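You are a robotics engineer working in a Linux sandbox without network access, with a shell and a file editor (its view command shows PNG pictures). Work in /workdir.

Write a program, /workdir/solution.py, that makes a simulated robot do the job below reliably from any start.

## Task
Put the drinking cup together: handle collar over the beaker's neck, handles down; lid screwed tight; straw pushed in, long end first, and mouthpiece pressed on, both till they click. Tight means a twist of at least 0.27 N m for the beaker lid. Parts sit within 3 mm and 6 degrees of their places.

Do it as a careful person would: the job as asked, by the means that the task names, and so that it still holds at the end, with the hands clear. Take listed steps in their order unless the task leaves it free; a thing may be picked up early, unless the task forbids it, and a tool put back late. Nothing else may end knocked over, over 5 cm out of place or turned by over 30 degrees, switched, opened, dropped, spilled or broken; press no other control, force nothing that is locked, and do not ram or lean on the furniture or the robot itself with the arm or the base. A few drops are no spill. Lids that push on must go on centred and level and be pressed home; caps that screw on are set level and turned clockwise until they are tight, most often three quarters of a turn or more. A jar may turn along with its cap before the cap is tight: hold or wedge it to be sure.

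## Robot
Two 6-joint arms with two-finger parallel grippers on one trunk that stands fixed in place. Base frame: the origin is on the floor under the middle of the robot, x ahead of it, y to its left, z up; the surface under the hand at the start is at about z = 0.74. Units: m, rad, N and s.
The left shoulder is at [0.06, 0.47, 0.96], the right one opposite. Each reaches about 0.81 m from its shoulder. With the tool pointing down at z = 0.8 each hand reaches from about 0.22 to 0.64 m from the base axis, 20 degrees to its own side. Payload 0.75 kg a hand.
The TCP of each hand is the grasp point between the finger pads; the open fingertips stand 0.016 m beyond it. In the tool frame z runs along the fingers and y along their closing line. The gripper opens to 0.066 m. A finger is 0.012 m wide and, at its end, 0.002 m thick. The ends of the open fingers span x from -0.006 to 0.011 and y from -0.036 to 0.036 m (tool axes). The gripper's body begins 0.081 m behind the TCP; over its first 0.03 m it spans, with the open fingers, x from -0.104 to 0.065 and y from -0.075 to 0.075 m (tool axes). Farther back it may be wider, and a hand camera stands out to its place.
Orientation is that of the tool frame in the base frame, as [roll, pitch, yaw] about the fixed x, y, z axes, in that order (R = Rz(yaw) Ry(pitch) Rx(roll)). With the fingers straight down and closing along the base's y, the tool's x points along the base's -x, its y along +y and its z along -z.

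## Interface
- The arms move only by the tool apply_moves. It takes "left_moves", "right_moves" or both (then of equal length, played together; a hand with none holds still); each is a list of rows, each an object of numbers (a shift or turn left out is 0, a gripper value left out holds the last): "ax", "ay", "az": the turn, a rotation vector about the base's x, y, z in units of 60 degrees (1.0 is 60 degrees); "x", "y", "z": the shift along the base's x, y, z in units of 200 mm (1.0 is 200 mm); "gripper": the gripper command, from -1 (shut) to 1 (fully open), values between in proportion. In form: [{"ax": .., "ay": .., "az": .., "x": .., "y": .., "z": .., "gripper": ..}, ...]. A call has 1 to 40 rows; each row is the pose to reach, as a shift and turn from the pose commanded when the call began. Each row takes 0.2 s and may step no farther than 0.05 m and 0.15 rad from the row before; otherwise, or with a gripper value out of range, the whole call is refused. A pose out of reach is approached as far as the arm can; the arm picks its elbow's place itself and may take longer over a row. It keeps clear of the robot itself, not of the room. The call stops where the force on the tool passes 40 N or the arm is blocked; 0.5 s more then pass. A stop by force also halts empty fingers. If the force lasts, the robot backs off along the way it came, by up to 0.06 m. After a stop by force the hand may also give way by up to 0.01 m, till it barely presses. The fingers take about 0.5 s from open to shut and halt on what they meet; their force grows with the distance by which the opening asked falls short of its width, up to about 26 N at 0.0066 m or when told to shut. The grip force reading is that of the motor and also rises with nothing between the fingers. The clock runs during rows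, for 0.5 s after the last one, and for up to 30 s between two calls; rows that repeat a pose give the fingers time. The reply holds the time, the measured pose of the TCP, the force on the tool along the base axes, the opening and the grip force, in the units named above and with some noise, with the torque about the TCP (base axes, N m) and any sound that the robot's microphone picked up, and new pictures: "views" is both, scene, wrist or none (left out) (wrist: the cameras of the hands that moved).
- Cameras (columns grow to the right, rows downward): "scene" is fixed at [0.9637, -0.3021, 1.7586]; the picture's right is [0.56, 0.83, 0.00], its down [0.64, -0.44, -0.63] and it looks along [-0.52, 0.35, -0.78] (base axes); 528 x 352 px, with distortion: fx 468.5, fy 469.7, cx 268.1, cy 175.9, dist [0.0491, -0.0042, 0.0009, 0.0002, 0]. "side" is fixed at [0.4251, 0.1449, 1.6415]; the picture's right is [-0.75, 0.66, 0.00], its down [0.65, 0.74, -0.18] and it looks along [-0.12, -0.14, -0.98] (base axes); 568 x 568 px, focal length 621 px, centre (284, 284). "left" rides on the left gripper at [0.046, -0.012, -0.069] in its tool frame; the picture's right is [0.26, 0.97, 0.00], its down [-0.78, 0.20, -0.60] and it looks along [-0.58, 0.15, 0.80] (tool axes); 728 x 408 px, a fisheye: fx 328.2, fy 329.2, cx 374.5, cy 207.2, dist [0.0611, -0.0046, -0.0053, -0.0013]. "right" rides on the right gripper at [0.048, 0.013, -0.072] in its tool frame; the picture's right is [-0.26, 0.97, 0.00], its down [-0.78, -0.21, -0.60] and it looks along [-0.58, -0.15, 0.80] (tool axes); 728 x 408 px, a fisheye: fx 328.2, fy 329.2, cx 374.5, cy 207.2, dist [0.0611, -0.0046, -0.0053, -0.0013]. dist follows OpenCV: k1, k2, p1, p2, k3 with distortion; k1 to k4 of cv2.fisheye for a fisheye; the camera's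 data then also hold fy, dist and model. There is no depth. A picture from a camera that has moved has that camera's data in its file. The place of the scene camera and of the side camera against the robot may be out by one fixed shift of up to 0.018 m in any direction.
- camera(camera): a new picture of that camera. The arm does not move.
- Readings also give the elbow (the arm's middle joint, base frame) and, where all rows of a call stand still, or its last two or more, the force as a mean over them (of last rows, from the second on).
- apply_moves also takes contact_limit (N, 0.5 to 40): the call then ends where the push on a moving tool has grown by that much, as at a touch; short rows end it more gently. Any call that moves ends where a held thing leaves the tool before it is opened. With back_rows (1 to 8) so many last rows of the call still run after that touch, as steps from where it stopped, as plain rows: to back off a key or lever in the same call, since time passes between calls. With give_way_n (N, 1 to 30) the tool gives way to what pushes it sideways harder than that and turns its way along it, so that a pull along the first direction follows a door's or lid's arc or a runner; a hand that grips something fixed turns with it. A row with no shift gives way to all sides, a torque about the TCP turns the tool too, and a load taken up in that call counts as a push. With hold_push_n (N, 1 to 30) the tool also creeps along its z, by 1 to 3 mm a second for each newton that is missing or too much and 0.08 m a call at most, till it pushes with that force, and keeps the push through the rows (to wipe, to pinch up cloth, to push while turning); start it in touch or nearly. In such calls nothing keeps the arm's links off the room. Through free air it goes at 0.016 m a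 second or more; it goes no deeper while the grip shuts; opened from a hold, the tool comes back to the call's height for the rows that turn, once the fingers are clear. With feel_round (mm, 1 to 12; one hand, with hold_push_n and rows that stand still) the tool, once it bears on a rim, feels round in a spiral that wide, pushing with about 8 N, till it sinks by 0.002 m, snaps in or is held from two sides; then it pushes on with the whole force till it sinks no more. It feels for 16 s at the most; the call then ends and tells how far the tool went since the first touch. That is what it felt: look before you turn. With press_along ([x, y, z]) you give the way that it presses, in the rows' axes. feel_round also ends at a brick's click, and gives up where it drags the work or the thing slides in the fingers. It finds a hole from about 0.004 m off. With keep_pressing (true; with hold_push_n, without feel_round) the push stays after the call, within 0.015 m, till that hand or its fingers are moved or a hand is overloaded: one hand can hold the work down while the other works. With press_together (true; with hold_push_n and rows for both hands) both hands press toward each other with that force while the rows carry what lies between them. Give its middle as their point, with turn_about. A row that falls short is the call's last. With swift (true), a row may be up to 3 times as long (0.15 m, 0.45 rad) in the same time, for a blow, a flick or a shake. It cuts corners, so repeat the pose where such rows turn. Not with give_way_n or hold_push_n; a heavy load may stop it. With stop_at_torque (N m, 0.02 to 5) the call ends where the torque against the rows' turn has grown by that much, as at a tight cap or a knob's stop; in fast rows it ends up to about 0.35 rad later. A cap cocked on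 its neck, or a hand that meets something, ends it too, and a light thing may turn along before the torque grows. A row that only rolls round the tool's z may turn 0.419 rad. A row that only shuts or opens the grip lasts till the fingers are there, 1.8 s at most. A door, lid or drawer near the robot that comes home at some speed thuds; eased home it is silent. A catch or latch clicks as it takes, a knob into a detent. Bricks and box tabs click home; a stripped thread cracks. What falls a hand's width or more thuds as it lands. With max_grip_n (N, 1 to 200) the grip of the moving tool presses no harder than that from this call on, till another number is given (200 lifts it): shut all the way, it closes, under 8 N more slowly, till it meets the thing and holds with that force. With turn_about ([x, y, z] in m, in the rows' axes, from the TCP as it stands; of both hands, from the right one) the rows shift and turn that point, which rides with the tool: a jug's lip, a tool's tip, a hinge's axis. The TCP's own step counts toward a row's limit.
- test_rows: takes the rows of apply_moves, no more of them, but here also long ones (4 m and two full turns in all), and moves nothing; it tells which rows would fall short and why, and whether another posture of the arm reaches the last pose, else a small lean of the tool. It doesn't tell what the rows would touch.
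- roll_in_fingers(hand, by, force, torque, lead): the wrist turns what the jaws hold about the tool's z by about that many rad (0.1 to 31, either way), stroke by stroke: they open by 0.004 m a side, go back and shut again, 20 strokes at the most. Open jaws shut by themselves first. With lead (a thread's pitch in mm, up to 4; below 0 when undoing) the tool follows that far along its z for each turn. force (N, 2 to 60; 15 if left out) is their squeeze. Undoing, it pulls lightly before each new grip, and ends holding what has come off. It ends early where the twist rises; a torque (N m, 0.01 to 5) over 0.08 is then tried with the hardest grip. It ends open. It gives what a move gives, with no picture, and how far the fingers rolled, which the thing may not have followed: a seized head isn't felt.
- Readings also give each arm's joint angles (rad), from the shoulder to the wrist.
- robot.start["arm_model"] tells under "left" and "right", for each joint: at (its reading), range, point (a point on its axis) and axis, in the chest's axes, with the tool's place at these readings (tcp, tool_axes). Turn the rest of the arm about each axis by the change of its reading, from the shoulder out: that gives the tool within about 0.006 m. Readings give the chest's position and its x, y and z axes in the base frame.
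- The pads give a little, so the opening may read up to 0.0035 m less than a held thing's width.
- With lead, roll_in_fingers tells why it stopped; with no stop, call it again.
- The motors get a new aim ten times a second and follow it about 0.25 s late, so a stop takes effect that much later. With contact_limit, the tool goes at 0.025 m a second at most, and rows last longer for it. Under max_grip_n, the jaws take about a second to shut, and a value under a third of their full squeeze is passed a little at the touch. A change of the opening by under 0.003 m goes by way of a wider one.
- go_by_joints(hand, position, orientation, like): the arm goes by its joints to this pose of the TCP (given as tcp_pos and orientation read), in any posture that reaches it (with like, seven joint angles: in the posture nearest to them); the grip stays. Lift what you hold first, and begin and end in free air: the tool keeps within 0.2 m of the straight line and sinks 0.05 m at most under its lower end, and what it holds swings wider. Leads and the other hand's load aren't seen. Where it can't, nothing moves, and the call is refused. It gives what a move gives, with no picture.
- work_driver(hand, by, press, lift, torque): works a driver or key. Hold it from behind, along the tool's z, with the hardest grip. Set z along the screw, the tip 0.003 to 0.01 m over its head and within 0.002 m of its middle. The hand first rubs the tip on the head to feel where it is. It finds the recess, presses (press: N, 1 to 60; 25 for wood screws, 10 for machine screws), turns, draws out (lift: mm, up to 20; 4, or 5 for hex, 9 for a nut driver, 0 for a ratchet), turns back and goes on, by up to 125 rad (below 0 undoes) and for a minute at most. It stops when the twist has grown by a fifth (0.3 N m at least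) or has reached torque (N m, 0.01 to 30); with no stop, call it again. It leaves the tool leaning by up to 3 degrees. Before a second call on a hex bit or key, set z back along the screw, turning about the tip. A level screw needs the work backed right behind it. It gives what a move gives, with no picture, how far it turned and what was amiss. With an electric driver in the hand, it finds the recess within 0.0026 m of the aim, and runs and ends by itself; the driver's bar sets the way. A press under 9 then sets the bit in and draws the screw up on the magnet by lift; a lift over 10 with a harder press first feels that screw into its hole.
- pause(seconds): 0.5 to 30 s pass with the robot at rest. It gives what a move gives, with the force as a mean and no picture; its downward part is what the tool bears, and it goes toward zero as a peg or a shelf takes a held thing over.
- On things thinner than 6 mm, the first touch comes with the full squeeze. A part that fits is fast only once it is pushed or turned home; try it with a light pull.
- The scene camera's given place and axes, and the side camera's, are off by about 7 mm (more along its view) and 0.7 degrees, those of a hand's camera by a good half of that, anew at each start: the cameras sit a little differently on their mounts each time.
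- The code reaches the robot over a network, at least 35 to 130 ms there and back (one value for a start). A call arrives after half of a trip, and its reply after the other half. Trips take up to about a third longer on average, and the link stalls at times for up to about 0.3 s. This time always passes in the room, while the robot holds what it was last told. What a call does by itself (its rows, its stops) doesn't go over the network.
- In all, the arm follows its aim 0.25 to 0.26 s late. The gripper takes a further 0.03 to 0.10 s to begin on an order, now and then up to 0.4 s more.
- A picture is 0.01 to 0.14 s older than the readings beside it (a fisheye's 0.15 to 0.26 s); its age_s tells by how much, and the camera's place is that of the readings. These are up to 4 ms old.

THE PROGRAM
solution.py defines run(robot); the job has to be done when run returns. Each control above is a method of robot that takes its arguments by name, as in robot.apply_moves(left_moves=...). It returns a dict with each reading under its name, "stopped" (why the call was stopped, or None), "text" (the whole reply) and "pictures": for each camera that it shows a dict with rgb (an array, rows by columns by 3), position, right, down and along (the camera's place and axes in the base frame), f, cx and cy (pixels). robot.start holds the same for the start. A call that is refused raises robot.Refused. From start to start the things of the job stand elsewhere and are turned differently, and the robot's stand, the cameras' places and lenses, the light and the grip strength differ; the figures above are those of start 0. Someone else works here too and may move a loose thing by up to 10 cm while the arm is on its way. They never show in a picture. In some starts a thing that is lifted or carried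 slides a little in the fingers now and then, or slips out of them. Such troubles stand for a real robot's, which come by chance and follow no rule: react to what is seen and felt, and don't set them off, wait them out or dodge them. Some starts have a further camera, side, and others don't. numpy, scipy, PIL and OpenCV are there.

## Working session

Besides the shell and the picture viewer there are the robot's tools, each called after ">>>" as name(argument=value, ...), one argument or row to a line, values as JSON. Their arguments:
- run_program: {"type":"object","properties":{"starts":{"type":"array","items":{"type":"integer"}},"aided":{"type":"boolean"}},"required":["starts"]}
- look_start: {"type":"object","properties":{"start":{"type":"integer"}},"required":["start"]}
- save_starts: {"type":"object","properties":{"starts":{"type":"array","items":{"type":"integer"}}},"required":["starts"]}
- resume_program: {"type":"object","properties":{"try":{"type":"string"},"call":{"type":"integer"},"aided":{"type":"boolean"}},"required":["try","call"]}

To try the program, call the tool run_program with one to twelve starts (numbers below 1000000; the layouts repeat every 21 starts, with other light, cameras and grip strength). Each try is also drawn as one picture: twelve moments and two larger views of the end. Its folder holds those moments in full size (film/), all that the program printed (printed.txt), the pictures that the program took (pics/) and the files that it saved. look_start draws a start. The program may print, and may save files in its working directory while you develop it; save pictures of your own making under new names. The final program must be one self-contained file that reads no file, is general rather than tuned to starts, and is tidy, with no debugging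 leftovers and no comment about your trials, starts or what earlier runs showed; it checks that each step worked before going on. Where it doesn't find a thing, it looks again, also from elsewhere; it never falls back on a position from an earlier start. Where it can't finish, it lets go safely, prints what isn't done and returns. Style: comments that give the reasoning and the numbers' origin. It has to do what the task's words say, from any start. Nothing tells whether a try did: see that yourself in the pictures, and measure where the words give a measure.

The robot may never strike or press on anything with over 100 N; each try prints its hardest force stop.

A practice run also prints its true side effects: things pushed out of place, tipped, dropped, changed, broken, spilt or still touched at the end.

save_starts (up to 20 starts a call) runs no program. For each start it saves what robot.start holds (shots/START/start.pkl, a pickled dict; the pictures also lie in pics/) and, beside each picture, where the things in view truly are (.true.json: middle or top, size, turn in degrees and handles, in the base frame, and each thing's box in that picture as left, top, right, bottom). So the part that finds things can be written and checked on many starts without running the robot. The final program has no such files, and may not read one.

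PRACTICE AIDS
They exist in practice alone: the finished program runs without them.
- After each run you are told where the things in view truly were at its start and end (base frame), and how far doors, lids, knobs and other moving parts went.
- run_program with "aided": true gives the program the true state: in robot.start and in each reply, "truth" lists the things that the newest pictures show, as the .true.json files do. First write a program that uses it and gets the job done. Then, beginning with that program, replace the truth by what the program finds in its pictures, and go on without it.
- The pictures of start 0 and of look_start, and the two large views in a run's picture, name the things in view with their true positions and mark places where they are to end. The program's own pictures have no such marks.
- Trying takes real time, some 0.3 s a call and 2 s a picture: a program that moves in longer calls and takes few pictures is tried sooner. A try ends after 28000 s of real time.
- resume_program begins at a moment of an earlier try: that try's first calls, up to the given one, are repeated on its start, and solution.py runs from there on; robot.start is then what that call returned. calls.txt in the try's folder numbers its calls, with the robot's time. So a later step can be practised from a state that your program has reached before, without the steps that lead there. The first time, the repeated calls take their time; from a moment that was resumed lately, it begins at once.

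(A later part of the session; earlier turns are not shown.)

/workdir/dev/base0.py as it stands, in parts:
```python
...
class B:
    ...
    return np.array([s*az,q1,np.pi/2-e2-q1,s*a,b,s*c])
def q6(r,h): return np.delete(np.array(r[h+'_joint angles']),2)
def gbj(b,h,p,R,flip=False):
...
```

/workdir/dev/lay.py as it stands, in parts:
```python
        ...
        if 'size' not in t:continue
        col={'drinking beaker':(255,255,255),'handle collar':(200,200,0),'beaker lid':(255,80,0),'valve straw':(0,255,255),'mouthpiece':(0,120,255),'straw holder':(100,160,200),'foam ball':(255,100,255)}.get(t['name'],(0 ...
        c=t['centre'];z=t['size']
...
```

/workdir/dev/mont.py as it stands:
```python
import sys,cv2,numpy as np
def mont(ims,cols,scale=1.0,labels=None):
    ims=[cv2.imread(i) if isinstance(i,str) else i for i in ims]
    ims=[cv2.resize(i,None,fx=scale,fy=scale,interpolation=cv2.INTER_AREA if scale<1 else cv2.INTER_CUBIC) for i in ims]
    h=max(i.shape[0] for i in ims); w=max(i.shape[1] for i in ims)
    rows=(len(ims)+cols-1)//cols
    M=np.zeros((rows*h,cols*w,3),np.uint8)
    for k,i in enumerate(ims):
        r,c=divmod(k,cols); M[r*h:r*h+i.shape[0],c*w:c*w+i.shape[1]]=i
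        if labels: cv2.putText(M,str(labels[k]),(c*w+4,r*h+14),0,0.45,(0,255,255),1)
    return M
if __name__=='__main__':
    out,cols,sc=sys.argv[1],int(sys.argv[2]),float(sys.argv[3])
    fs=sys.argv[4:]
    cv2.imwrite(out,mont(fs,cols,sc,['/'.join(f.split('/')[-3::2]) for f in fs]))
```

View /tmp/a.png

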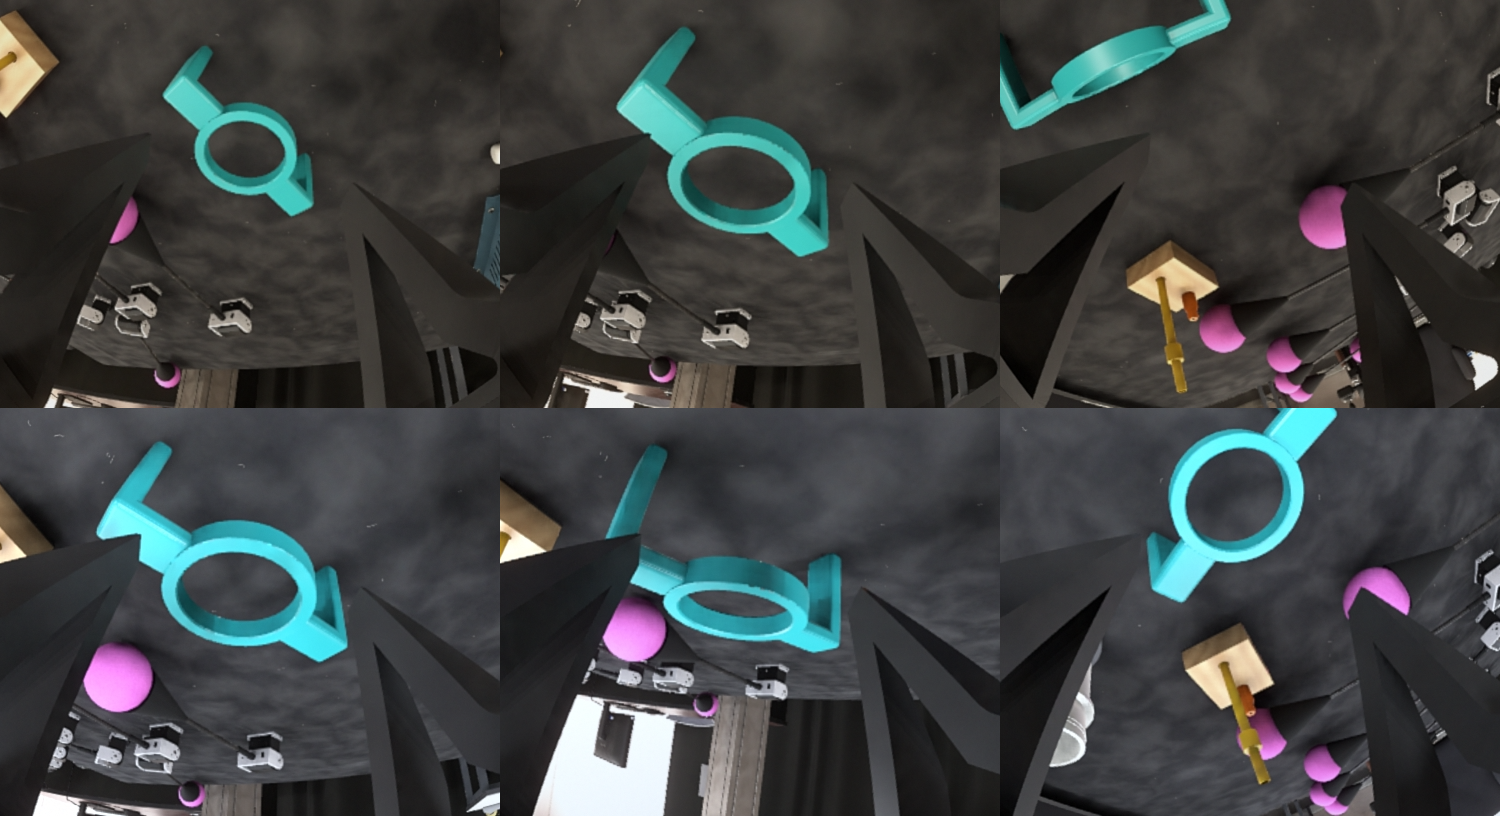

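```bash
mkdir -p /workdir/src; cd /workdir; cat > src/10_geom.py <<'E'
import itertools

import cv2
import numpy as np
from scipy.spatial.transform import Rotation

MM = 0.001
DEG = np.pi / 180
EX, EY, EZ = np.eye(3)
TABLE = 0.74  # Height of the table, from the robot's description.


# ---------------------------------------------------------------------------------------------
# Rigid motions. A pose is a 4 x 4 matrix.
# ---------------------------------------------------------------------------------------------

def norm(v):
    return np.linalg.norm(v, axis=-1)


def unit(v):
    return v / (norm(v)[..., None] + 1e-12)


def wrap(angle):
    return (angle + np.pi) % (2 * np.pi) - np.pi


def bearing(v):
    return np.arctan2(v[1], v[0])


def angle_between(a, b):
    return np.arccos(np.clip(unit(a) @ unit(b), -1, 1))


def turn(vector):
    return cv2.Rodrigues(np.asarray(vector, float))[0]


def turn_vector(rotation):
    return Rotation.from_matrix(rotation).as_rotvec()


def turn_onto(a, b):
    """The smallest turn that takes direction a to direction b."""
    return turn(unit(np.cross(a, b)) * angle_between(a, b))


def make_pose(position=(0, 0, 0), rotation=None):
    pose = np.eye(4)
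    pose[:3, 3] = position
    if rotation is not None:
        pose[:3, :3] = rotation
    return pose


def inverse(pose):
    return make_pose(-pose[:3, :3].T @ pose[:3, 3], pose[:3, :3].T)


def carry(pose, points):
    return np.asarray(points) @ pose[:3, :3].T + pose[:3, 3]


def shifted(pose, by):
    return make_pose(pose[:3, 3] + by, pose[:3, :3])


def turned(pose, rotation, about=None):
    about = pose[:3, 3] if about is None else about
    return make_pose(about + rotation @ (pose[:3, 3] - about), rotation @ pose[:3, :3])


def difference(a, b):
    """Shift and turn (six numbers) that take pose a to pose b."""
    return np.r_[b[:3, 3] - a[:3, 3], turn_vector(b[:3, :3] @ a[:3, :3].T)]


def moved(pose, step):
    return make_pose(pose[:3, 3] + step[:3], turn(step[3:]) @ pose[:3, :3])


def lean(pose):
    return angle_between(pose[:3, 2], EZ)


E
cat > src/20_shapes.py <<'E'
# ---------------------------------------------------------------------------------------------
# Shapes. Each is a list of convex pieces, with its origin in the middle of its underside.
# The sizes (mm) were measured by fitting these outlines to close pictures of the parts.
# ---------------------------------------------------------------------------------------------

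PIECE = 18  # Longest piece, mm: the fisheye bends longer edges by more than a pixel.


def sweep(first, last):
    """The convex pieces between two like polygons."""
    count = int(np.ceil(norm((last - first).mean(0)) / PIECE))
    cuts = [first + (last - first) * t for t in np.linspace(0, 1, count + 1)]
    return [np.vstack(pair) * MM for pair in zip(cuts, cuts[1:])]


def lathe(profile):
    """A round body from its (radius, height) profile."""
    sides = 48 if max(r for r, _ in profile) > 10 else 20
    a = np.arange(sides) * 2 * np.pi / sides
    rings = [np.c_[r * np.cos(a), r * np.sin(a), np.full(sides, z)] for r, z in profile]
    return [piece for pair in zip(rings, rings[1:]) for piece in sweep(*pair)]


def rounded(u0, u1, v0, v1, corner):
    """A rectangle with its corners cut off."""
    return np.array([(u + su * du, v + sv * dv) for u, su in ((u0, 1), (u1, -1))
                     for v, sv in ((v0, 1), (v1, -1)) for du, dv in ((corner, 0), (0, corner))])


def bar(section, axis, start, end):
    section = np.asarray(section, float)
    return sweep(np.insert(section, axis, start, axis=1), np.insert(section, axis, end, axis=1))


def collar_shape(inner, outer, low, top, span, half_width, arm_low, arm_top, leg, corner):
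    wall = np.insert(rounded(inner, outer, low, top, 0.5), 1, 0, axis=1)
    cuts = [wall @ turn(a * EZ) for a in np.linspace(0, 2 * np.pi, 37)]
    handle = (bar(rounded(-half_width, half_width, arm_low, arm_top, corner), 0, outer - 2, span - corner)
              + bar(rounded(span - leg, span, -half_width, half_width, corner), 2, 0.3, arm_top - corner))
    return ([piece for pair in zip(cuts, cuts[1:]) for piece in sweep(*pair)]
            + handle + [piece * [-1, 1, 1] for piece in handle])


E
cat > src/30_vision.py <<'E'
# ---------------------------------------------------------------------------------------------
# Pictures
# ---------------------------------------------------------------------------------------------

# Hue (degrees) and least saturation of each thing, with room for colour cast and overexposure.
# The holder's wood lies between orange and yellow in hue, but is much paler than either.
COLOURS = {"lid": (205, 235, 0.28), "collar": (160, 195, 0.3), "straw": (38, 64, 0.56),
           "mouthpiece": (12, 37, 0.66), "holder": (18, 62, 0.16), "ball": (285, 340, 0.2)}


class Picture:
    """A picture with its lens. The camera sits at `mount` on the Guess `carrier`."""

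    def __init__(self, data, carrier, mount, grey, blinds=()):
        self.carrier, self.mount, self.grey = carrier, mount, grey
        self.focal = np.array([data["f"], data.get("fy", data["f"])])
        self.centre = np.array([data["cx"], data["cy"]])
        self.fisheye = data.get("model") == "fisheye"
        radial = list(data.get("dist", [0, 0]))[:4 if self.fisheye else 2]
        self.bend = np.array(radial[::-1] + [1.0])
        self.rgb = data["rgb"].astype(np.float32)
        self.size = np.array(self.rgb.shape[1::-1])
        self.hsv = cv2.cvtColor(self.rgb / 255, cv2.COLOR_RGB2HSV)
        self.strengths = {}
        self.blinds = self.draw(blinds, inverse(mount))

    def camera(self):
        return self.carrier.world() @ self.mount

    def seen_from(self, pose):
        return inverse(self.camera()) @ pose

    def project(self, points):
        """Pixels of points that are given in the camera's axes."""
        off = np.hypot(points[..., 0], points[..., 1]) + 1e-12
        depth = points[..., 2]
        t = np.minimum(np.arctan2(off, depth) if self.fisheye else off / np.maximum(depth, 1e-3), 1.5)
        return points[..., :2] * (t * np.polyval(self.bend, t * t) / off)[..., None] * self.focal + self.centre

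    def pixel(self, points):
        return self.project(carry(inverse(self.camera()), points))

    def ray(self, pixel):
        """The direction, in the base frame, in which a pixel looks."""
        flat = (np.asarray(pixel) - self.centre) / self.focal
        t = bent = norm(flat)
        for _ in range(8):
            t = bent / np.polyval(self.bend, t * t)
        t = t if self.fisheye else np.arctan(t)
        return self.camera()[:3, :3] @ np.r_[unit(flat) * np.sin(t), np.cos(t)]

    def point_at_height(self, pixel, height):
        eye, ray = self.camera()[:3, 3], self.ray(pixel)
        return eye + ray * (height - eye[2]) / min(ray[2], -1e-3)

    def within(self, pixels, margin=0):
        return ((pixels >= margin) & (pixels <= self.size - 1 - margin)).all(-1)

    def strength(self, name):
        """How strongly each pixel shows the thing's colour, in grey levels; 0 where it doesn't."""
        if name not in self.strengths:
            if name == "beaker":
                even = self.rgb * (self.grey.mean() / self.grey).astype(np.float32)
                low, high = even.min(2), even.max(2)
                # The table and the beaker's grey foot stay under about 100 grey levels.
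                value = np.maximum(low - 85, 0) * (high - low < 0.2 * high)
            else:
                first, last, least = COLOURS[name]
                hue, saturation, bright = cv2.split(self.hsv)
                value = 255 * saturation * bright * ((hue > first) & (hue < last) & (saturation > least))
            self.strengths[name] = value.astype(np.float32)
        return self.strengths[name]

    def mask(self, name):
        return self.strength(name) > 20

    def draw(self, shape, pose):
        """Rough distance image of a shape (pose in the camera's axes); infinite beside it."""
        image = np.full(self.rgb.shape[:2], np.inf, np.float32)
        pieces = [carry(pose, piece) for piece in shape]
        for distance, piece in sorted(((norm(p.mean(0)), p) for p in pieces), key=lambda item: -item[0]):
            if piece[:, 2].max() > 0:
                hull = cv2.convexHull(np.rint(self.project(piece) * 16).astype(np.int32))
                cv2.fillConvexPoly(image, hull, float(distance), shift=4)
        return image

    def outline(self, shape, pose, spacing=3.0):
        """Points of a shape (in its own axes) on its outline, and the outward normals there."""
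        points, flats, normals, sides, starts = [], [], [], [], [0]
        for piece in shape:
            flat = self.project(carry(pose, piece))
            loop = cv2.convexHull(flat.astype(np.float32), returnPoints=False)[:, 0]
            loop = np.r_[loop, loop[0]]
            steps = np.diff(flat[loop], axis=0)
            outward = unit(steps[:, ::-1] * [1, -1])
            run = np.r_[0, np.cumsum(norm(steps))]
            at = np.arange(spacing / 2, run[-1], spacing)
            side = np.searchsorted(run, at) - 1
            share = ((at - run[side]) / (run[side + 1] - run[side]))[:, None]
            points.append(piece[loop[side]] * (1 - share) + piece[loop[side + 1]] * share)
            flats.append(flat[loop[side]] + steps[side] * share)
            normals.append(outward[side])
            sides.append(np.c_[outward, -(outward * flat[loop[:-1]]).sum(1)])
            starts.append(starts[-1] + len(steps))
        points, flats, normals, sides = map(np.vstack, (points, flats, normals, sides))
        keep = np.flatnonzero(self.within(flats, 4))
        for beyond in (0.05, 3.0):  # No other piece may cover the point or lie just outside it.
            probe = np.c_[flats[keep] + normals[keep] * beyond, np.ones(len(keep))]
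            keep = keep[(np.maximum.reduceat(probe @ sides.T, starts[:-1], axis=1) > 0).all(1)]
        return points[keep], normals[keep]

    def edges(self, name, pixels, normals, reach):
        """How far along each normal the thing's colour ends, and whether such an end was found."""
        steps = np.arange(-reach - 3, reach + 3.1, 0.5)
        where = pixels[:, None] + normals[:, None] * steps[:, None]
        rgb, strength = sample(self.rgb, where), sample(self.strength(name), where)
        slope = norm(rgb[:, 7:-5] - rgb[:, 5:-7]) + 0.5 * norm(rgb[:, 8:-4] - rgb[:, 4:-8])
        inside, outside = strength[:, 2:-10], strength[:, 11:-1]
        is_end = (inside > 20) & (outside < 0.35 * inside)
        return peaks(slope, is_end & (slope > 12), steps[6:-6])


def sample(image, pixels, how=cv2.INTER_LINEAR):
    return cv2.remap(image, pixels.astype(np.float32), None, how, borderMode=cv2.BORDER_REPLICATE)


def peaks(values, allowed, steps):
    """Per row, the place of the best allowed local maximum (near ones preferred), if there is one."""
    before, middle, after = values[:, :-2], values[:, 1:-1], values[:, 2:]
    score = (middle * (middle >= before) * (middle > after) * allowed[:, 1:-1]
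             * np.exp(-(steps[1:-1] / steps[-1]) ** 2))
    at = np.arange(len(values)), score.argmax(1)
    bend = np.minimum(before[at] + after[at] - 2 * middle[at], -1e-9)
    between = np.clip((before[at] - after[at]) / (2 * bend), -0.5, 0.5)
    return steps[at[1] + 1] + between * (steps[1] - steps[0]), score[at] > 0


# ---------------------------------------------------------------------------------------------
# Fitting outlines to pictures
# ---------------------------------------------------------------------------------------------

def spread(shift, tilt, axes=np.eye(3), lever=np.zeros(3)):
    """The ways in which a pose may be off, as columns of one standard deviation each.

    Shifts and turns go along `axes`; the turns are about the point at `lever` from the origin."""
    shifts, turns = axes * np.broadcast_to(shift, 3), axes * np.broadcast_to(tilt, 3)
    return np.block([[shifts, np.cross(lever, turns.T).T], [np.zeros((3, 3)), turns]])


class Guess:
    """An uncertain pose, given in the frame of the Guess `parent` (None: the base frame)."""

    def __init__(self, pose, ways, parent=None, name=None):
        self.prior, self.ways, self.parent, self.name = pose, ways, parent, name
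        self.amounts = np.zeros(ways.shape[1])
        self.covariance = ways @ ways.T
        self.support = 0  # Outline points that lie on an edge of the right colour ...
        self.share = 0.0  # ... and their share of those that should be in view.

    def pose(self):
        return moved(self.prior, self.ways @ self.amounts)

    def world(self):
        return self.pose() if self.parent is None else self.parent.world() @ self.pose()

    def chain(self):
        return [self] + (self.parent.chain() if self.parent else [])

    def effect(self, points, pulls):
        """The change, per amount, of how far riding points lie along `pulls` (base frame)."""
        axes = np.eye(3) if self.parent is None else self.parent.world()[:3, :3]
        return np.c_[pulls @ axes, np.cross(points - self.world()[:3, 3], pulls) @ axes] @ self.ways


def adjust(matches, tolerance, rounds=4):
    """Moves all guesses involved so that model points meet their pixels along the normals.

    A match is (picture, guess, points, normals, pixels, noise). Each gets a small free offset
    as well, because blur and glare make a thing look a fraction of a pixel larger or smaller."""
    guesses = list({id(g): g for picture, guess, *_ in matches
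                    for g in picture.carrier.chain() + guess.chain()}.values())
    ends = np.cumsum([len(g.amounts) for g in guesses])
    slot = {id(g): slice(end - len(g.amounts), end) for g, end in zip(guesses, ends)}
    state = np.concatenate([g.amounts for g in guesses] + [np.zeros(len(matches))])
    for _ in range(rounds):
        normal_matrix, gradient = np.eye(len(state)), state.copy()
        for index, (picture, guess, points, normals, pixels, noise) in enumerate(matches, ends[-1]):
            camera = picture.camera()
            world = carry(guess.world(), points)
            local = carry(inverse(camera), world)
            flat = picture.project(local)
            slopes = (picture.project(local[:, None] + 1e-6 * np.eye(3)) - flat[:, None]) / 1e-6
            pulls = (slopes * normals[:, None]).sum(2) @ camera[:3, :3].T
            rows = np.zeros((len(points), len(state)))
            rows[:, index] = 0.2
            for sign, chain in ((1, guess.chain()), (-1, picture.carrier.chain())):
                for link in chain:
                    rows[:, slot[id(link)]] += sign * link.effect(world, pulls)
            miss = ((flat - pixels) * normals).sum(1) + 0.2 * state[index]
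            weight = 1 / (noise * (1 + (miss / tolerance) ** 2)) ** 2
            normal_matrix += rows.T @ (rows * weight[:, None])
            gradient += rows.T @ (miss * weight)
        covariance = np.linalg.inv(normal_matrix)
        state = state - covariance @ gradient
        for g in guesses:
            g.amounts = state[slot[id(g)]]
            g.covariance = g.ways @ covariance[slot[id(g)], slot[id(g)]] @ g.ways.T


def in_front(picture, guesses):
    """For each guess, a distance image of all else that may hide it, widened by a few pixels."""
    drawn = [picture.draw(SHAPES[g.name], picture.seen_from(g.world())) for g in guesses]
    return [cv2.erode(np.minimum.reduce(drawn[:i] + drawn[i + 1:] + [picture.blinds]), np.ones((7, 7)))
            for i in range(len(guesses))]


def fit_edges(pictures, guesses, reaches=(9, 6, 4, 2.5, 2)):
    """Draws the outlines of the guesses onto the edges, looking less far (pixels) each time."""
    for reach in reaches:
        matches, counts = [], np.zeros((len(guesses), 2))
        for picture in pictures:
            for guess, cover, count in zip(guesses, in_front(picture, guesses), counts):
                pose = picture.seen_from(guess.world())
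                points, normals = picture.outline(SHAPES[guess.name], pose)
                if not len(points):
                    continue
                local = carry(pose, points)
                pixels = picture.project(local)
                # A piece's distance is that of its middle, so only what is well behind is no cover.
                free = sample(cover, pixels[None], cv2.INTER_NEAREST)[0] > norm(local) + BEHIND[guess.name]
                offsets, found = picture.edges(guess.name, pixels, normals, reach)
                use = free & found
                count += (use & (abs(offsets) < 1.3)).sum(), free.sum()
                if use.sum() >= 8:
                    # Neighbouring points err alike: all of them count as about 30 independent ones.
                    noise = 0.15 * reach * np.sqrt(1 + use.sum() / 30)
                    matches.append((picture, guess, points[use], normals[use],
                                    (pixels + normals * offsets[:, None])[use], noise))
        for guess, (support, expected) in zip(guesses, counts):
            guess.support, guess.share = support, support / max(expected, 1)
        if matches:
            adjust(matches, 0.6 * reach)


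def fit_blobs(picture, guesses, reach):
    """Slides each guess's silhouette, by `reach` pixels at most, onto the patch of its colour."""
    matches = []
    for guess, cover in zip(guesses, in_front(picture, guesses)):
        shape, pose = SHAPES[guess.name], picture.seen_from(guess.world())
        drawn = picture.draw(shape, pose)
        inside = np.isfinite(drawn).astype(np.uint8)
        if inside.sum() < 30:
            continue
        around = cv2.dilate(inside, np.ones((9, 9)))
        x, y, w, h = cv2.boundingRect(around)
        pattern = (2.0 * inside - around)[y:y + h, x:x + w].astype(np.float32)
        hidden = cover < drawn[inside > 0].mean()
        evidence = np.where(picture.mask(guess.name), 1, np.where(hidden, 0, -0.5)).astype(np.float32)
        window = np.pad(evidence, reach)[y:y + h + 2 * reach, x:x + w + 2 * reach]
        _, best, _, at = cv2.minMaxLoc(cv2.matchTemplate(window, pattern, cv2.TM_CCORR))
        if best - 0.5 * (around - inside).sum() > 0.2 * max((inside * ~hidden).sum(), 0.4 * inside.sum()):
            middles = np.array([piece.mean(0) for piece in shape])
            shown = picture.within(picture.project(carry(pose, middles)))
            middle = np.tile(middles[shown].mean(0) if shown.any() else middles.mean(0), (2, 1))
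            pixels = picture.project(carry(pose, middle)) + at - reach
            matches.append((picture, guess, middle, np.eye(2), pixels, 2.0))
    if matches:
        adjust(matches, reach)


E
cat > dev/cal.py <<'E'
import pickle,sys,time,glob
for f in ('10_geom','20_shapes','30_vision'): exec(open(f'/workdir/src/{f}.py').read())
from mont import mont
np.set_printoptions(precision=2,suppress=True,linewidth=170)
TN={'beaker':'drinking beaker','collar':'handle collar','lid':'beaker lid','straw':'valve straw','mouthpiece':'mouthpiece','holder':'straw holder'}
PAR={'lid':[30.3,30.3,16,28.8,18,8],'beaker':[28,5,28,69,31,73,27],'straw':[3.7,95,6.5,108,3.7],'mouthpiece':[7.4,17,5.5,21,6,25,3.5],'collar':[28,34,52,10,53,61,9,1],'holder':[38,30,33]}
def shp(n,p):
    if n=='lid':return lathe([(p[0],0),(p[1],p[2]),(p[3],p[4]),(p[5],p[4]),(p[5],26)])
    if n=='beaker':return lathe([(p[0],p[1]),(p[2],p[3]),(p[4],p[3]),(p[4],p[5]),(p[6],p[5]),(p[6],98)])
    if n=='straw':return lathe([(p[0],31),(p[0],p[1]),(p[2],p[1]),(p[2],p[3]),(p[4],p[3]),(p[4],132)])
    if n=='mouthpiece':return lathe([(p[0],9),(p[0],p[1]),(p[2],p[3]),(p[4],p[5]),(p[6],29)])
    if n=='collar':return collar_shape(p[0],p[1],p[2],62,66,*p[3:])
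    if n=='holder':return bar(rounded(-p[1],p[1],0,p[2],.5),0,-p[0],p[0])
SHAPES={n:shp(n,p) for n,p in PAR.items()}
BEHIND={n:.02 for n in PAR};BEHIND.update(straw=0.005,mouthpiece=0)
NOM={'left':make_pose([.0478,-.0128,-.0733],turn([-.5438,-.4187,1.2642])),'right':make_pose([.0483,.0120,-.0725],turn([-.4484,-.5825,1.7594]))}
exec(open('/workdir/src/35_fingers.py').read())
def overlay(pic,gs):
    im=pic.rgb[...,::-1].astype(np.uint8).copy()
    cs,_=cv2.findContours(np.isfinite(pic.blinds).astype(np.uint8),cv2.RETR_LIST,cv2.CHAIN_APPROX_NONE);cv2.drawContours(im,cs,-1,(0,120,0),1)
    for g in gs:
        T=pic.seen_from(g.world());P,_=pic.outline(SHAPES[g.name],T)
        for u in np.rint(pic.project(carry(T,P))).astype(int):
            if pic.within(u):im[u[1],u[0]]=(0,0,255)
    return im
def rpose(r,h):return make_pose(r[h+'_tcp_pos'],Rotation.from_euler('xyz',r[h+'_orientation']).as_matrix())
def load(s):
    L=pickle.load(open(f'/workdir/runs/005_start{s}/log.pkl','rb'));out=[];tr={t['name']:t for t in L[-1][2]['truth']}
    M={}
    for h in NOM:
        grey=np.median(L[-1][2]['pictures'][h]['rgb'][:200,150:550].reshape(-1,3),0)
        ps=[Picture(l[2]['pictures'][h],None,NOM[h],grey) for l in L if l[1]==h]
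        M[h]=find_mount(ps,NOM[h],.066)[0],grey
        if VERB:
            print(s,h,difference(NOM[h],M[h][0])*1e3)
            for k in (0,3,6): m,sh=find_mount(ps[k:k+2],NOM[h],.066);print('    tcp shift',(m@inverse(M[h][0]))[:3,3]*1e3,difference(m,M[h][0])[3:]/DEG,sh)
    for tag,h,r,last in L[:-1]:
        tr.update({t['name']:t for t in r['truth']})
        hand=Guess(rpose(last,h),spread(.01,4*DEG))
        pic=Picture(r['pictures'][h],hand,*M[h],finger_shape(.066))
        gs=[Guess(make_pose(t['centre'][:2]+[t['foot_top_z'][0]],turn(EZ*t['yaw']*DEG)),spread([.0004,.0004,.0003*(n in('straw','mouthpiece'))],[.005*(n=='straw')]*2+[.3*DEG]),name=n) for n in TN for t in [tr[TN[n]]] if t['tilt']<3]
        out.append((pic,gs,h,last,tag))
    return out
VERB=__name__=='__main__'
if VERB:
    V=load(0)+load(12);ims=[]
    for pic,gs,h,last,tag in V[:29]:
        t=time.time();fit_blobs(pic,gs,70);fit_blobs(pic,gs,20);fit_edges([pic],gs)
        d=difference(pic.carrier.prior,pic.carrier.pose())
        print(h,tag,d[:3]*1e3,d[3:]/DEG,' '.join(f'{g.name[:3]} {g.support:.0f}/{g.share:.2f}' for g in gs if g.support),round(time.time()-t,2));ims.append(overlay(pic,gs))
    cv2.imwrite('/tmp/a.png',mont([ims[i] for i in(2,6,10,12,19,22)],2))
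E
cat > src/35_fingers.py <<'E'
# ---------------------------------------------------------------------------------------------
# The fingers as the hand's own camera sees them (tool axes, mm, y counted from the pad).
# Their straight edges were measured in pictures taken at several openings.
# ---------------------------------------------------------------------------------------------

FINGER_EDGES = (((-3.1, 0.6, 13.0), (-17.8, 4.5, -30.0), 30),  # Far edge of the inner face,
                ((-0.8, 0.4, 15.3), (6.3, 0.4, 15.3), 10),  # the tip,
                ((8.2, 2.5, 13.5), (14.9, 17.2, -20.0), 24))  # near edge of the outer face.
# Cross-sections from the tip back: z, least and most x, least and most y.
FINGER_SECTIONS = ((15.3, -2.3, 7.9, 0.4, 1.8), (-22, -15.1, 15.5, 3.6, 18.2), (-31, -18.2, 19.5, 4.4, 30),
                   (-42, -22, 19, 5.3, 34), (-66, -30, 15, 7, 40))


def finger_shape(gap):
    cuts = [np.array([(x, y + gap / MM / 2, z) for x in (x0, x1) for y in (y0, y1)])
            for z, x0, x1, y0, y1 in FINGER_SECTIONS]
    finger = [piece for pair in zip(cuts, cuts[1:]) for piece in sweep(*pair)]
    return finger + [piece * [1, -1, 1] for piece in finger]


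def find_mount(pictures, given, gap):
    """The camera's true pose in the tool frame, from the fingers' edges in pictures at one opening.

    The given pose is off by several millimetres, more than the open jaws have to spare round
    the lid. Also returns the share of the edges' points that were found."""
    lines = [np.linspace(a, b, count) * MM + EY * gap / 2 for a, b, count in FINGER_EDGES]
    lines += [line * [1, -1, 1] for line in lines]
    points, along = np.vstack(lines), np.vstack([np.gradient(line, axis=0) for line in lines])
    lens = pictures[0]
    # Dark fingers before a dark table: the logarithm evens the contrast out.
    logs = [np.log(cv2.GaussianBlur(p.rgb.mean(2), (0, 0), 0.8) + 10) for p in pictures]
    slopes = [np.dstack([cv2.Sobel(image, -1, 1, 0), cv2.Sobel(image, -1, 0, 1)]) / 8 for image in logs]

    def layout(view):
        pixels = lens.project(carry(view, points))
        return pixels, unit(lens.project(carry(view, points + along / 10)) - pixels)[:, ::-1] * [1, -1]

    def contrast(pixels, normals):
        """Evidence of an edge across each normal; no single strong edge may outweigh the rest."""
        total = 0
        for slope in slopes:
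            found = sample(slope, pixels)
            across = abs((found * normals[:, None]).sum(2))
            askew = abs((found * (normals[:, ::-1] * [1, -1])[:, None]).sum(2))
            clean = np.maximum(across - askew, 0)
            total = total + clean / (clean + 0.04)
        return total / len(slopes)

    view = inverse(given)
    across = np.arange(-12, 12.1, 0.5) * MM
    shifts = np.array(list(itertools.product(across, across, np.arange(-12, 12.1, 2) * MM)))
    scores = contrast(lens.project(carry(view, points)[:, None] + shifts), layout(view)[1]).mean(0)
    tool = Guess(shifted(view, shifts[scores.argmax()]), spread(3 * MM, 0.3 * DEG))
    eye = copy.copy(lens)
    eye.carrier, eye.mount = Guess(np.eye(4), spread(0, 0)), np.eye(4)
    for reach in (5, 3, 2):
        pixels, normals = layout(tool.pose())
        steps = np.arange(-reach, reach + 0.1, 0.5)
        values = contrast(pixels[:, None] + normals[:, None] * steps[:, None], normals)
        values = cv2.GaussianBlur(values, (5, 1), 0)
        offsets, found = peaks(values, values > 0.15, steps)
        adjust([(eye, tool, points[found], normals[found], (pixels + normals * offsets[:, None])[found], 0.7)],
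               0.5 * reach)
    return inverse(tool.pose()), (found & (abs(offsets) < 1)).mean()


E
sed -i 's/^import itertools/import copy\nimport itertools/' src/10_geom.py; python3 dev/cal.py
```

```text
0 left [ 8.38  1.87 -7.71 -0.31  3.2   7.13]
    tcp shift [ 0.02 -0.02 -0.15] [-0.1  -0.07  0.01] 0.9609375
    tcp shift [-0.06 -0.01  0.07] [0.1  0.03 0.07] 0.984375
    tcp shift [ 0.03  0.04 -0.08] [-0.    0.11  0.01] 0.9609375
0 right [-2.5  -4.63 -0.46 -7.25 -7.78  6.43]
    tcp shift [ 0.    0.03 -0.22] [0.01 0.09 0.03] 0.9453125
    tcp shift [ 0.13 -0.19 -0.29] [ 0.01 -0.07  0.18] 0.9609375
    tcp shift [ 0.01 -0.02  0.04] [-0.09 -0.15 -0.05] 0.9609375
12 left [ 1.2   1.57  4.73  1.46 -0.43 -2.34]
    tcp shift [ 0.04 -0.   -0.23] [-0.05 -0.05 -0.08] 0.9296875
    tcp shift [ 0.01 -0.03 -0.09] [ 0.11 -0.05  0.07] 0.96875
    tcp shift [0.02 0.1  0.04] [-0.05 -0.05 -0.05] 0.984375
12 right [ 0.21 -3.57 -0.09 -0.91 -0.93 -0.86]
    tcp shift [-0.    0.05  0.  ] [ 0.    0.01 -0.02] 0.9375
    tcp shift [ 0.13 -0.13 -0.26] [ 0.02 -0.02  0.16] 0.9609375
    tcp shift [-0.03 -0.03 -0.03] [-0.   -0.    0.04] 0.984375
left  lid [ 3.1   2.59 -2.54] [ 3.92 -2.68 -2.46] bea 42/0.95 col 133/0.84 lid 109/1.00 hol 4/0.22 0.21
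left  lid [ 2.21  0.27 -5.08] [ 3.23 -2.69 -3.27] bea 48/0.91 col 124/0.76 lid 168/0.99 0.2
left  lid [ 4.57 -1.16 -5.8 ] [ 3.79 -1.07 -3.7 ] col 67/0.81 lid 260/1.00 0.22
left  lid [ 1.91 -0.44 -3.74] [ 4.17 -2.59 -2.86] bea 110/0.67 col 193/0.70 lid 150/0.84 str 10/0.91 mou 2/0.67 hol 32/0.67 0.23
left  lid [ 1.61  1.59 -3.72] [ 3.57 -2.74 -2.91] bea 66/0.69 col 86/0.61 lid 136/0.75 hol 3/0.75 0.2
left llar [-0.56 -1.67  0.03] [ 5.3  -1.97 -1.86] bea 58/0.73 col 118/0.45 str 10/0.45 hol 30/0.64 0.25
left llar [ 0.77 -4.05 17.49] [ 9.88  7.55 -0.13] bea 20/0.35 col 74/0.23 str 8/0.40 hol 14/0.47 0.23
left llar [-5.18 -8.88 -2.18] [ 4.29 -0.84 -3.5 ] bea 37/0.58 col 128/0.43 str 4/0.67 hol 36/0.69 0.22
left llar [ 0.39 -3.6  -2.82] [ 4.41 -1.69 -2.39] bea 68/0.78 col 177/0.57 lid 24/1.00 str 42/0.76 mou 16/0.73 hol 40/0.63 0.27
left aker [ 3.91 -0.34 -4.6 ] [ 3.91 -3.41 -1.66] bea 124/0.82 col 103/0.51 lid 99/1.00 str 64/0.80 mou 7/0.70 hol 75/0.82 0.26
left aker [ 3.11 -0.68 -5.2 ] [ 4.07 -3.38 -2.02] bea 155/0.75 col 125/0.58 lid 75/1.00 str 65/0.72 mou 6/0.55 hol 56/0.60 0.24
left aker [-2.39 -4.38 -7.59] [ 2.24 -3.03 -4.19] bea 92/0.47 col 116/0.72 lid 145/1.00 str 40/0.73 hol 14/0.67 0.24
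left aker [-12.49 -15.04  -7.5 ] [ 2.09 -1.02 -5.29] bea 60/0.31 col 130/0.84 lid 107/1.00 str 2/0.08 hol 17/0.68 0.23
left aker [-14.93 -18.71  -7.44] [ 1.65 -0.3  -5.5 ] bea 52/0.29 col 113/0.79 lid 111/0.95 hol 16/0.67 0.24
left aker [ 1.06 -0.93 -6.95] [ 2.81 -3.59 -2.69] bea 96/0.68 col 117/0.72 lid 103/1.00 str 56/0.89 mou 7/0.78 hol 20/0.50 0.27
left aker [ 4.42  6.37 -9.65] [ 2.36 -4.34 -1.95] bea 77/0.77 col 60/0.94 lid 89/0.99 str 47/0.90 mou 4/0.80 hol 35/0.90 0.25
right traw [-0.09  0.62  1.94] [ 0.52  1.61 -1.72] col 105/0.93 str 61/0.94 mou 23/0.79 hol 73/0.86 0.21
right traw [ 1.48 -1.31  1.08] [ 0.61  1.47 -1.82] bea 41/1.00 col 76/0.72 str 75/0.75 mou 33/0.79 hol 40/0.32 0.23
right traw [ 3.11 -1.19  4.52] [-0.39  1.07 -2.55] bea 60/0.56 col 52/0.76 str 105/0.66 mou 31/0.63 hol 51/0.48 0.27
right traw [ 9.63 -4.72  4.7 ] [-0.54  0.66 -2.5 ] bea 36/0.33 col 110/0.92 str 117/0.66 mou 30/0.56 hol 44/0.81 0.24
right traw [ 8.94 -8.12  0.21] [-0.62 -2.05 -2.32] bea 12/0.12 col 83/0.72 str 70/0.41 mou 22/0.51 hol 13/0.52 0.21
right iece [ 6.75 -9.63 -3.07] [ 0.9  -0.75 -2.77] bea 30/0.62 col 63/0.86 str 23/0.26 mou 25/0.53 hol 34/0.38 0.24
right iece [ 3.19 -4.34  2.7 ] [-1.54  3.37 -3.13] bea 26/0.67 str 89/0.92 mou 32/0.58 hol 93/0.61 0.24
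right iece [ 2.12 -0.94  0.12] [-0.96  2.68 -3.09] bea 27/0.96 str 124/0.97 mou 27/0.48 hol 97/0.66 0.23
right aker [ 1.38 -2.83 -2.16] [ 0.64  1.78 -2.17] bea 98/0.66 col 112/0.90 lid 66/0.99 str 84/0.82 mou 26/0.74 hol 64/0.62 0.23
right aker [ 4.67 -3.17 -1.64] [ 0.62  2.49 -2.48] bea 113/0.57 col 43/0.86 lid 49/0.98 str 29/0.81 0.25
right aker [ 2.96 -1.6  -4.25] [ 0.65  1.68 -2.6 ] bea 157/0.85 col 134/0.73 lid 42/1.00 0.21
right aker [ 9.93 -6.15 -1.67] [ 0.5   1.81 -3.31] bea 58/0.41 col 52/0.85 lid 22/0.92 str 94/0.81 mou 17/0.68 hol 34/0.41 0.23
right aker [-1.18 -1.68 -1.06] [ 0.46  1.7  -1.98] bea 92/0.88 col 102/0.95 lid 55/1.00 str 26/0.96 hol 25/0.83 0.32
```

View /tmp/a.png

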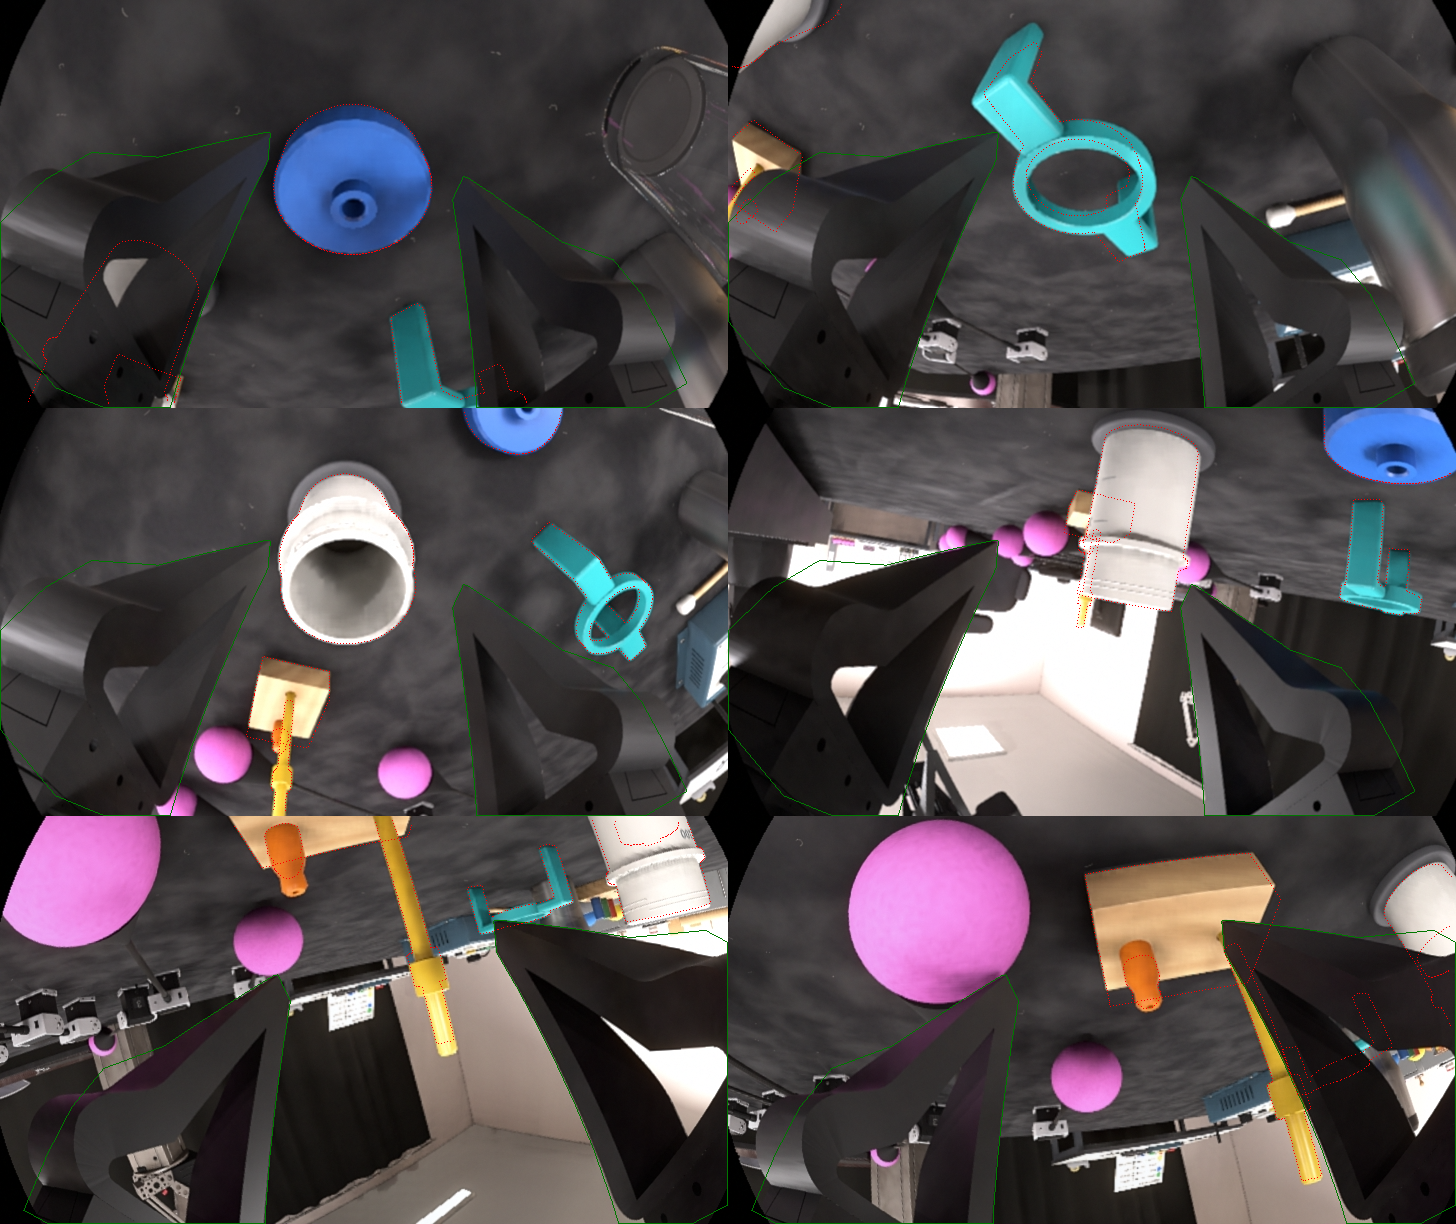

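```bash
cd /workdir; sed -i "s/'holder':\[38,30,33\]/'holder':[38,30,24]/; s/lathe(\[(p\[0\],31),/lathe([(p[0],22),/; s/lathe(\[(p\[0\],9),(p\[0\],p\[1\]),(p\[2\],p\[3\]),(p\[4\],p\[5\]),(p\[6\],29)\])/lathe([(p[7],0),(p[0],p[1]),(p[2],p[3]),(p[4],p[5]),(p[6],p[8])])/; s/6,25,3.5\]/6,26,3.5,7.4,29]/; s/(p\[4\],132)/(p[4],p[5])/; s/108,3.7\]/108,3.7,132]/; s/(p\[6\],98)/(p[6],p[7])/; s/31,73,27\]/31,73,27,98]/; s/(p\[5\],26)/(p[5],p[6])/; s/28.8,18,8\]/28.8,18,8,26]/; s/p\[2\],62,66,\*p\[3:\]/p[2],p[8],p[9],*p[3:8]/; s/61,9,1\]/61,9,1,62,66]/" dev/cal.py
cat > dev/cal2.py <<'E'
import cal
from cal import *
_c=cal.carry
cal.carry=lambda T,P:_c(T,np.asarray(P)[...,:3])
V=[(s,)+v for s in(0,12,15,21,25) for v in load(s)]
off={};k=0
for n in PAR:off[n]=k;k+=len(PAR[n])
cams=sorted({(v[0],v[3]) for v in V})
for c in cams:off[c]=k;k+=4
K=k;lens={c:np.zeros(4) for c in cams}
for it in range(8):
    aug={}
    for n,p in PAR.items():
        base=shp(n,p);cols=[base]
        for i in range(len(p)):
            q=np.array(p,float);q[i]+=1e-6;s2=shp(n,q)
            if len(s2)!=len(base): q[i]-=2e-6;s2=[2*a-b for a,b in zip(base,shp(n,q))]
            cols.append([(b-a)/1e-6 for a,b in zip(base,s2)])
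        aug[n]=[np.hstack(x) for x in zip(*cols)];SHAPES[n]=base
    H=np.eye(K)*.5;G=np.zeros(K);res={n:[] for n in PAR};shr={n:[] for n in PAR}
    for s,pic,gs,h,last,tag in V:
        if it in(0,3):fit_blobs(pic,gs,70);fit_blobs(pic,gs,20);fit_edges([pic],gs)
        else:fit_edges([pic],gs,(4,2))
        A=[];B=[];r=[]
        for j,g in enumerate(gs):
            if g.support>25:shr[g.name].append(g.share)
        for j,(g,cover) in enumerate(zip(gs,in_front(pic,gs))):
            T=pic.seen_from(g.world());P,N=pic.outline(aug[g.name],T)
            if len(P)<10:continue
            loc=_c(T,P[:,:3]);px=pic.project(loc);o,f=pic.edges(g.name,px,N,5 if it<3 else 2.5)
            f&=sample(cover,px[None],0)[0]>norm(loc)+BEHIND[g.name]
            if f.sum()<10:continue
            P,N,loc,px,o=P[f],N[f],loc[f],px[f],o[f];res[g.name]+=list(o)
            pl=((pic.project(loc[:,None]+1e-6*np.eye(3))-px[:,None])/1e-6*N[:,None]).sum(2)
            a=np.zeros((len(P),K));a[:,off[g.name]:off[g.name]+len(PAR[g.name])]=(P[:,3:].reshape(len(P),-1,3)*(pl@T[:3,:3])[:,None]).sum(2)
            d=px-pic.centre;rad=(d*N).sum(1);a[:,off[s,h]:off[s,h]+4]=np.c_[rad*.01,N,rad*(norm(d)/328)**2*.01]*(it>=3)
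            b=np.zeros((len(P),6+7*len(gs)));W=_c(g.world(),P[:,:3]);pw=pl@pic.camera()[:3,:3].T
            b[:,:6]=-pic.carrier.effect(W,pw);b[:,6+7*j:12+7*j]=g.effect(W,pw);b[:,12+7*j]=.2
            w=1/(1+(o/(3 if it<3 else 1))**2)/.5;A.append(a*w[:,None]);B.append(b*w[:,None]);r.append(o*w)
        if not A:continue
        A=np.vstack(A);B=np.vstack(B);r=np.concatenate(r);x=np.concatenate([pic.carrier.amounts]+[np.r_[g.amounts,0] for g in gs]);r=r+B@x
        C=np.linalg.inv(B.T@B+np.eye(B.shape[1]));AB=A.T@B
        H+=A.T@A-AB@C@AB.T;G+=A.T@r-AB@C@B.T@r
    d=np.linalg.solve(H,G)
    for n in PAR:PAR[n]=np.array(PAR[n])+d[off[n]:off[n]+len(PAR[n])]
    for c in cams:lens[c]+=d[off[c]:off[c]+4]
    for s,pic,gs,h,*_ in V:
        e=d[off[s,h]:];pic.focal=pic.focal*(1+e[0]*.01);pic.centre=pic.centre+e[1:3];pic.bend[-2]+=e[3]*.01
    print(it,{n:(round(float(np.median(np.abs(res[n]))),2),round(float(np.mean(res[n])),2),round(float(np.mean(shr[n])),2)) for n in PAR})
for n in PAR:print(n,PAR[n])
for c in cams:print(c,lens[c])
pickle.dump([(s,h,last[h+'_joint angles'],pic.carrier.prior,pic.carrier.pose(),pic.carrier.covariance) for s,pic,gs,h,last,tag in V],open('/tmp/err.pkl','wb'))
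def crop(i,n,w):
    s,pic,gs,*_=V[i];g=[g for g in gs if g.name==n][0];T=pic.seen_from(g.world());u=pic.project(_c(T,pic.outline(SHAPES[n],T)[0]));c=((u.min(0)+u.max(0))/2-w/2).clip(0).astype(int)
    k=480/w;im=cv2.resize(pic.rgb[c[1]:c[1]+w,c[0]:c[0]+w,::-1],None,fx=k,fy=k,interpolation=2).clip(0,255).astype(np.uint8)
    for p in u:cv2.circle(im,tuple(np.rint((p-c+.5)*k-.5).astype(int)),1,(0,0,255),-1)
    return im
cv2.imwrite('/tmp/a.png',mont([crop(6,'collar',260),crop(12,'beaker',220),crop(19,'straw',260),crop(21,'mouthpiece',90),crop(36,'collar',260),crop(13,'lid',160)],3))
E
time python3 dev/cal2.py
```

```text
0 {'lid': (0.53, 0.44, 0.96), 'beaker': (0.81, 0.49, 0.66), 'straw': (0.71, 0.55, 0.8), 'mouthpiece': (0.35, -0.31, 0.84), 'collar': (0.85, 0.8, 0.78), 'holder': (0.31, -0.24, 0.92)}
1 {'lid': (0.17, 0.03, 0.98), 'beaker': (0.3, 0.25, 0.86), 'straw': (0.28, 0.01, 0.87), 'mouthpiece': (0.28, -0.02, 0.93), 'collar': (0.18, -0.08, 0.96), 'holder': (0.18, -0.03, 0.94)}
2 {'lid': (0.16, 0.01, 0.98), 'beaker': (0.19, 0.14, 0.87), 'straw': (0.26, -0.01, 0.88), 'mouthpiece': (0.24, -0.04, 0.93), 'collar': (0.2, -0.16, 0.97), 'holder': (0.17, -0.03, 0.93)}
3 {'lid': (0.16, 0.03, 0.98), 'beaker': (0.17, 0.1, 0.87), 'straw': (0.24, 0.06, 0.88), 'mouthpiece': (0.22, 0.1, 0.93), 'collar': (0.19, -0.16, 0.97), 'holder': (0.16, -0.04, 0.94)}
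4 {'lid': (0.16, 0.01, 0.98), 'beaker': (0.17, 0.08, 0.87), 'straw': (0.22, 0.0, 0.88), 'mouthpiece': (0.2, 0.08, 0.93), 'collar': (0.18, -0.14, 0.97), 'holder': (0.15, -0.06, 0.94)}
5 {'lid': (0.16, 0.01, 0.98), 'beaker': (0.17, 0.08, 0.87), 'straw': (0.21, -0.01, 0.88), 'mouthpiece': (0.2, 0.07, 0.93), 'collar': (0.18, -0.13, 0.97), 'holder': (0.15, -0.06, 0.94)}
6 {'lid': (0.17, 0.01, 0.98), 'beaker': (0.17, 0.08, 0.87), 'straw': (0.21, -0.02, 0.88), 'mouthpiece': (0.2, 0.07, 0.93), 'collar': (0.17, -0.13, 0.97), 'holder': (0.15, -0.06, 0.94)}
7 {'lid': (0.17, 0.01, 0.98), 'beaker': (0.17, 0.08, 0.87), 'straw': (0.21, -0.01, 0.88), 'mouthpiece': (0.2, 0.06, 0.93), 'collar': (0.17, -0.13, 0.97), 'holder': (0.15, -0.06, 0.94)}
lid [30.94 30.93 15.34 29.2  17.23  8.42 25.39]
beaker [28.98  7.48 29.07 67.34 32.   70.85 26.56 97.46]
straw [  4.05  91.02   7.09 104.57   4.08 130.57]
mouthpiece [ 7.39 14.67  5.05 20.88  5.49 26.71  4.06  7.38 28.69]
collar [27.1  34.27 48.45 11.02 50.75 59.32 10.09  1.76 60.53 66.08]
holder [38.02 30.15 22.48]
(0, 'left') [ 0.12 -0.14  2.31 -0.2 ]
(0, 'right') [ 0.35 -0.84 -1.57 -0.19]
(12, 'left') [ 0.04 -2.42  2.24 -0.07]
(12, 'right') [ 0.2  -1.27 -1.52 -0.07]
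(15, 'left') [ 0.2  -3.02  0.88 -0.19]
(15, 'right') [-0.1   1.17 -1.68 -0.  ]
(21, 'left') [ 0.01 -0.88  1.86 -0.13]
(21, 'right') [ 0.69 -2.96 -0.7  -0.2 ]
(25, 'left') [ 0.45 -1.82  2.1  -0.15]
(25, 'right') [ 0.34  0.14 -0.93 -0.18]
real	2m38.828s
user	4m37.228s
sys	0m3.441s
```

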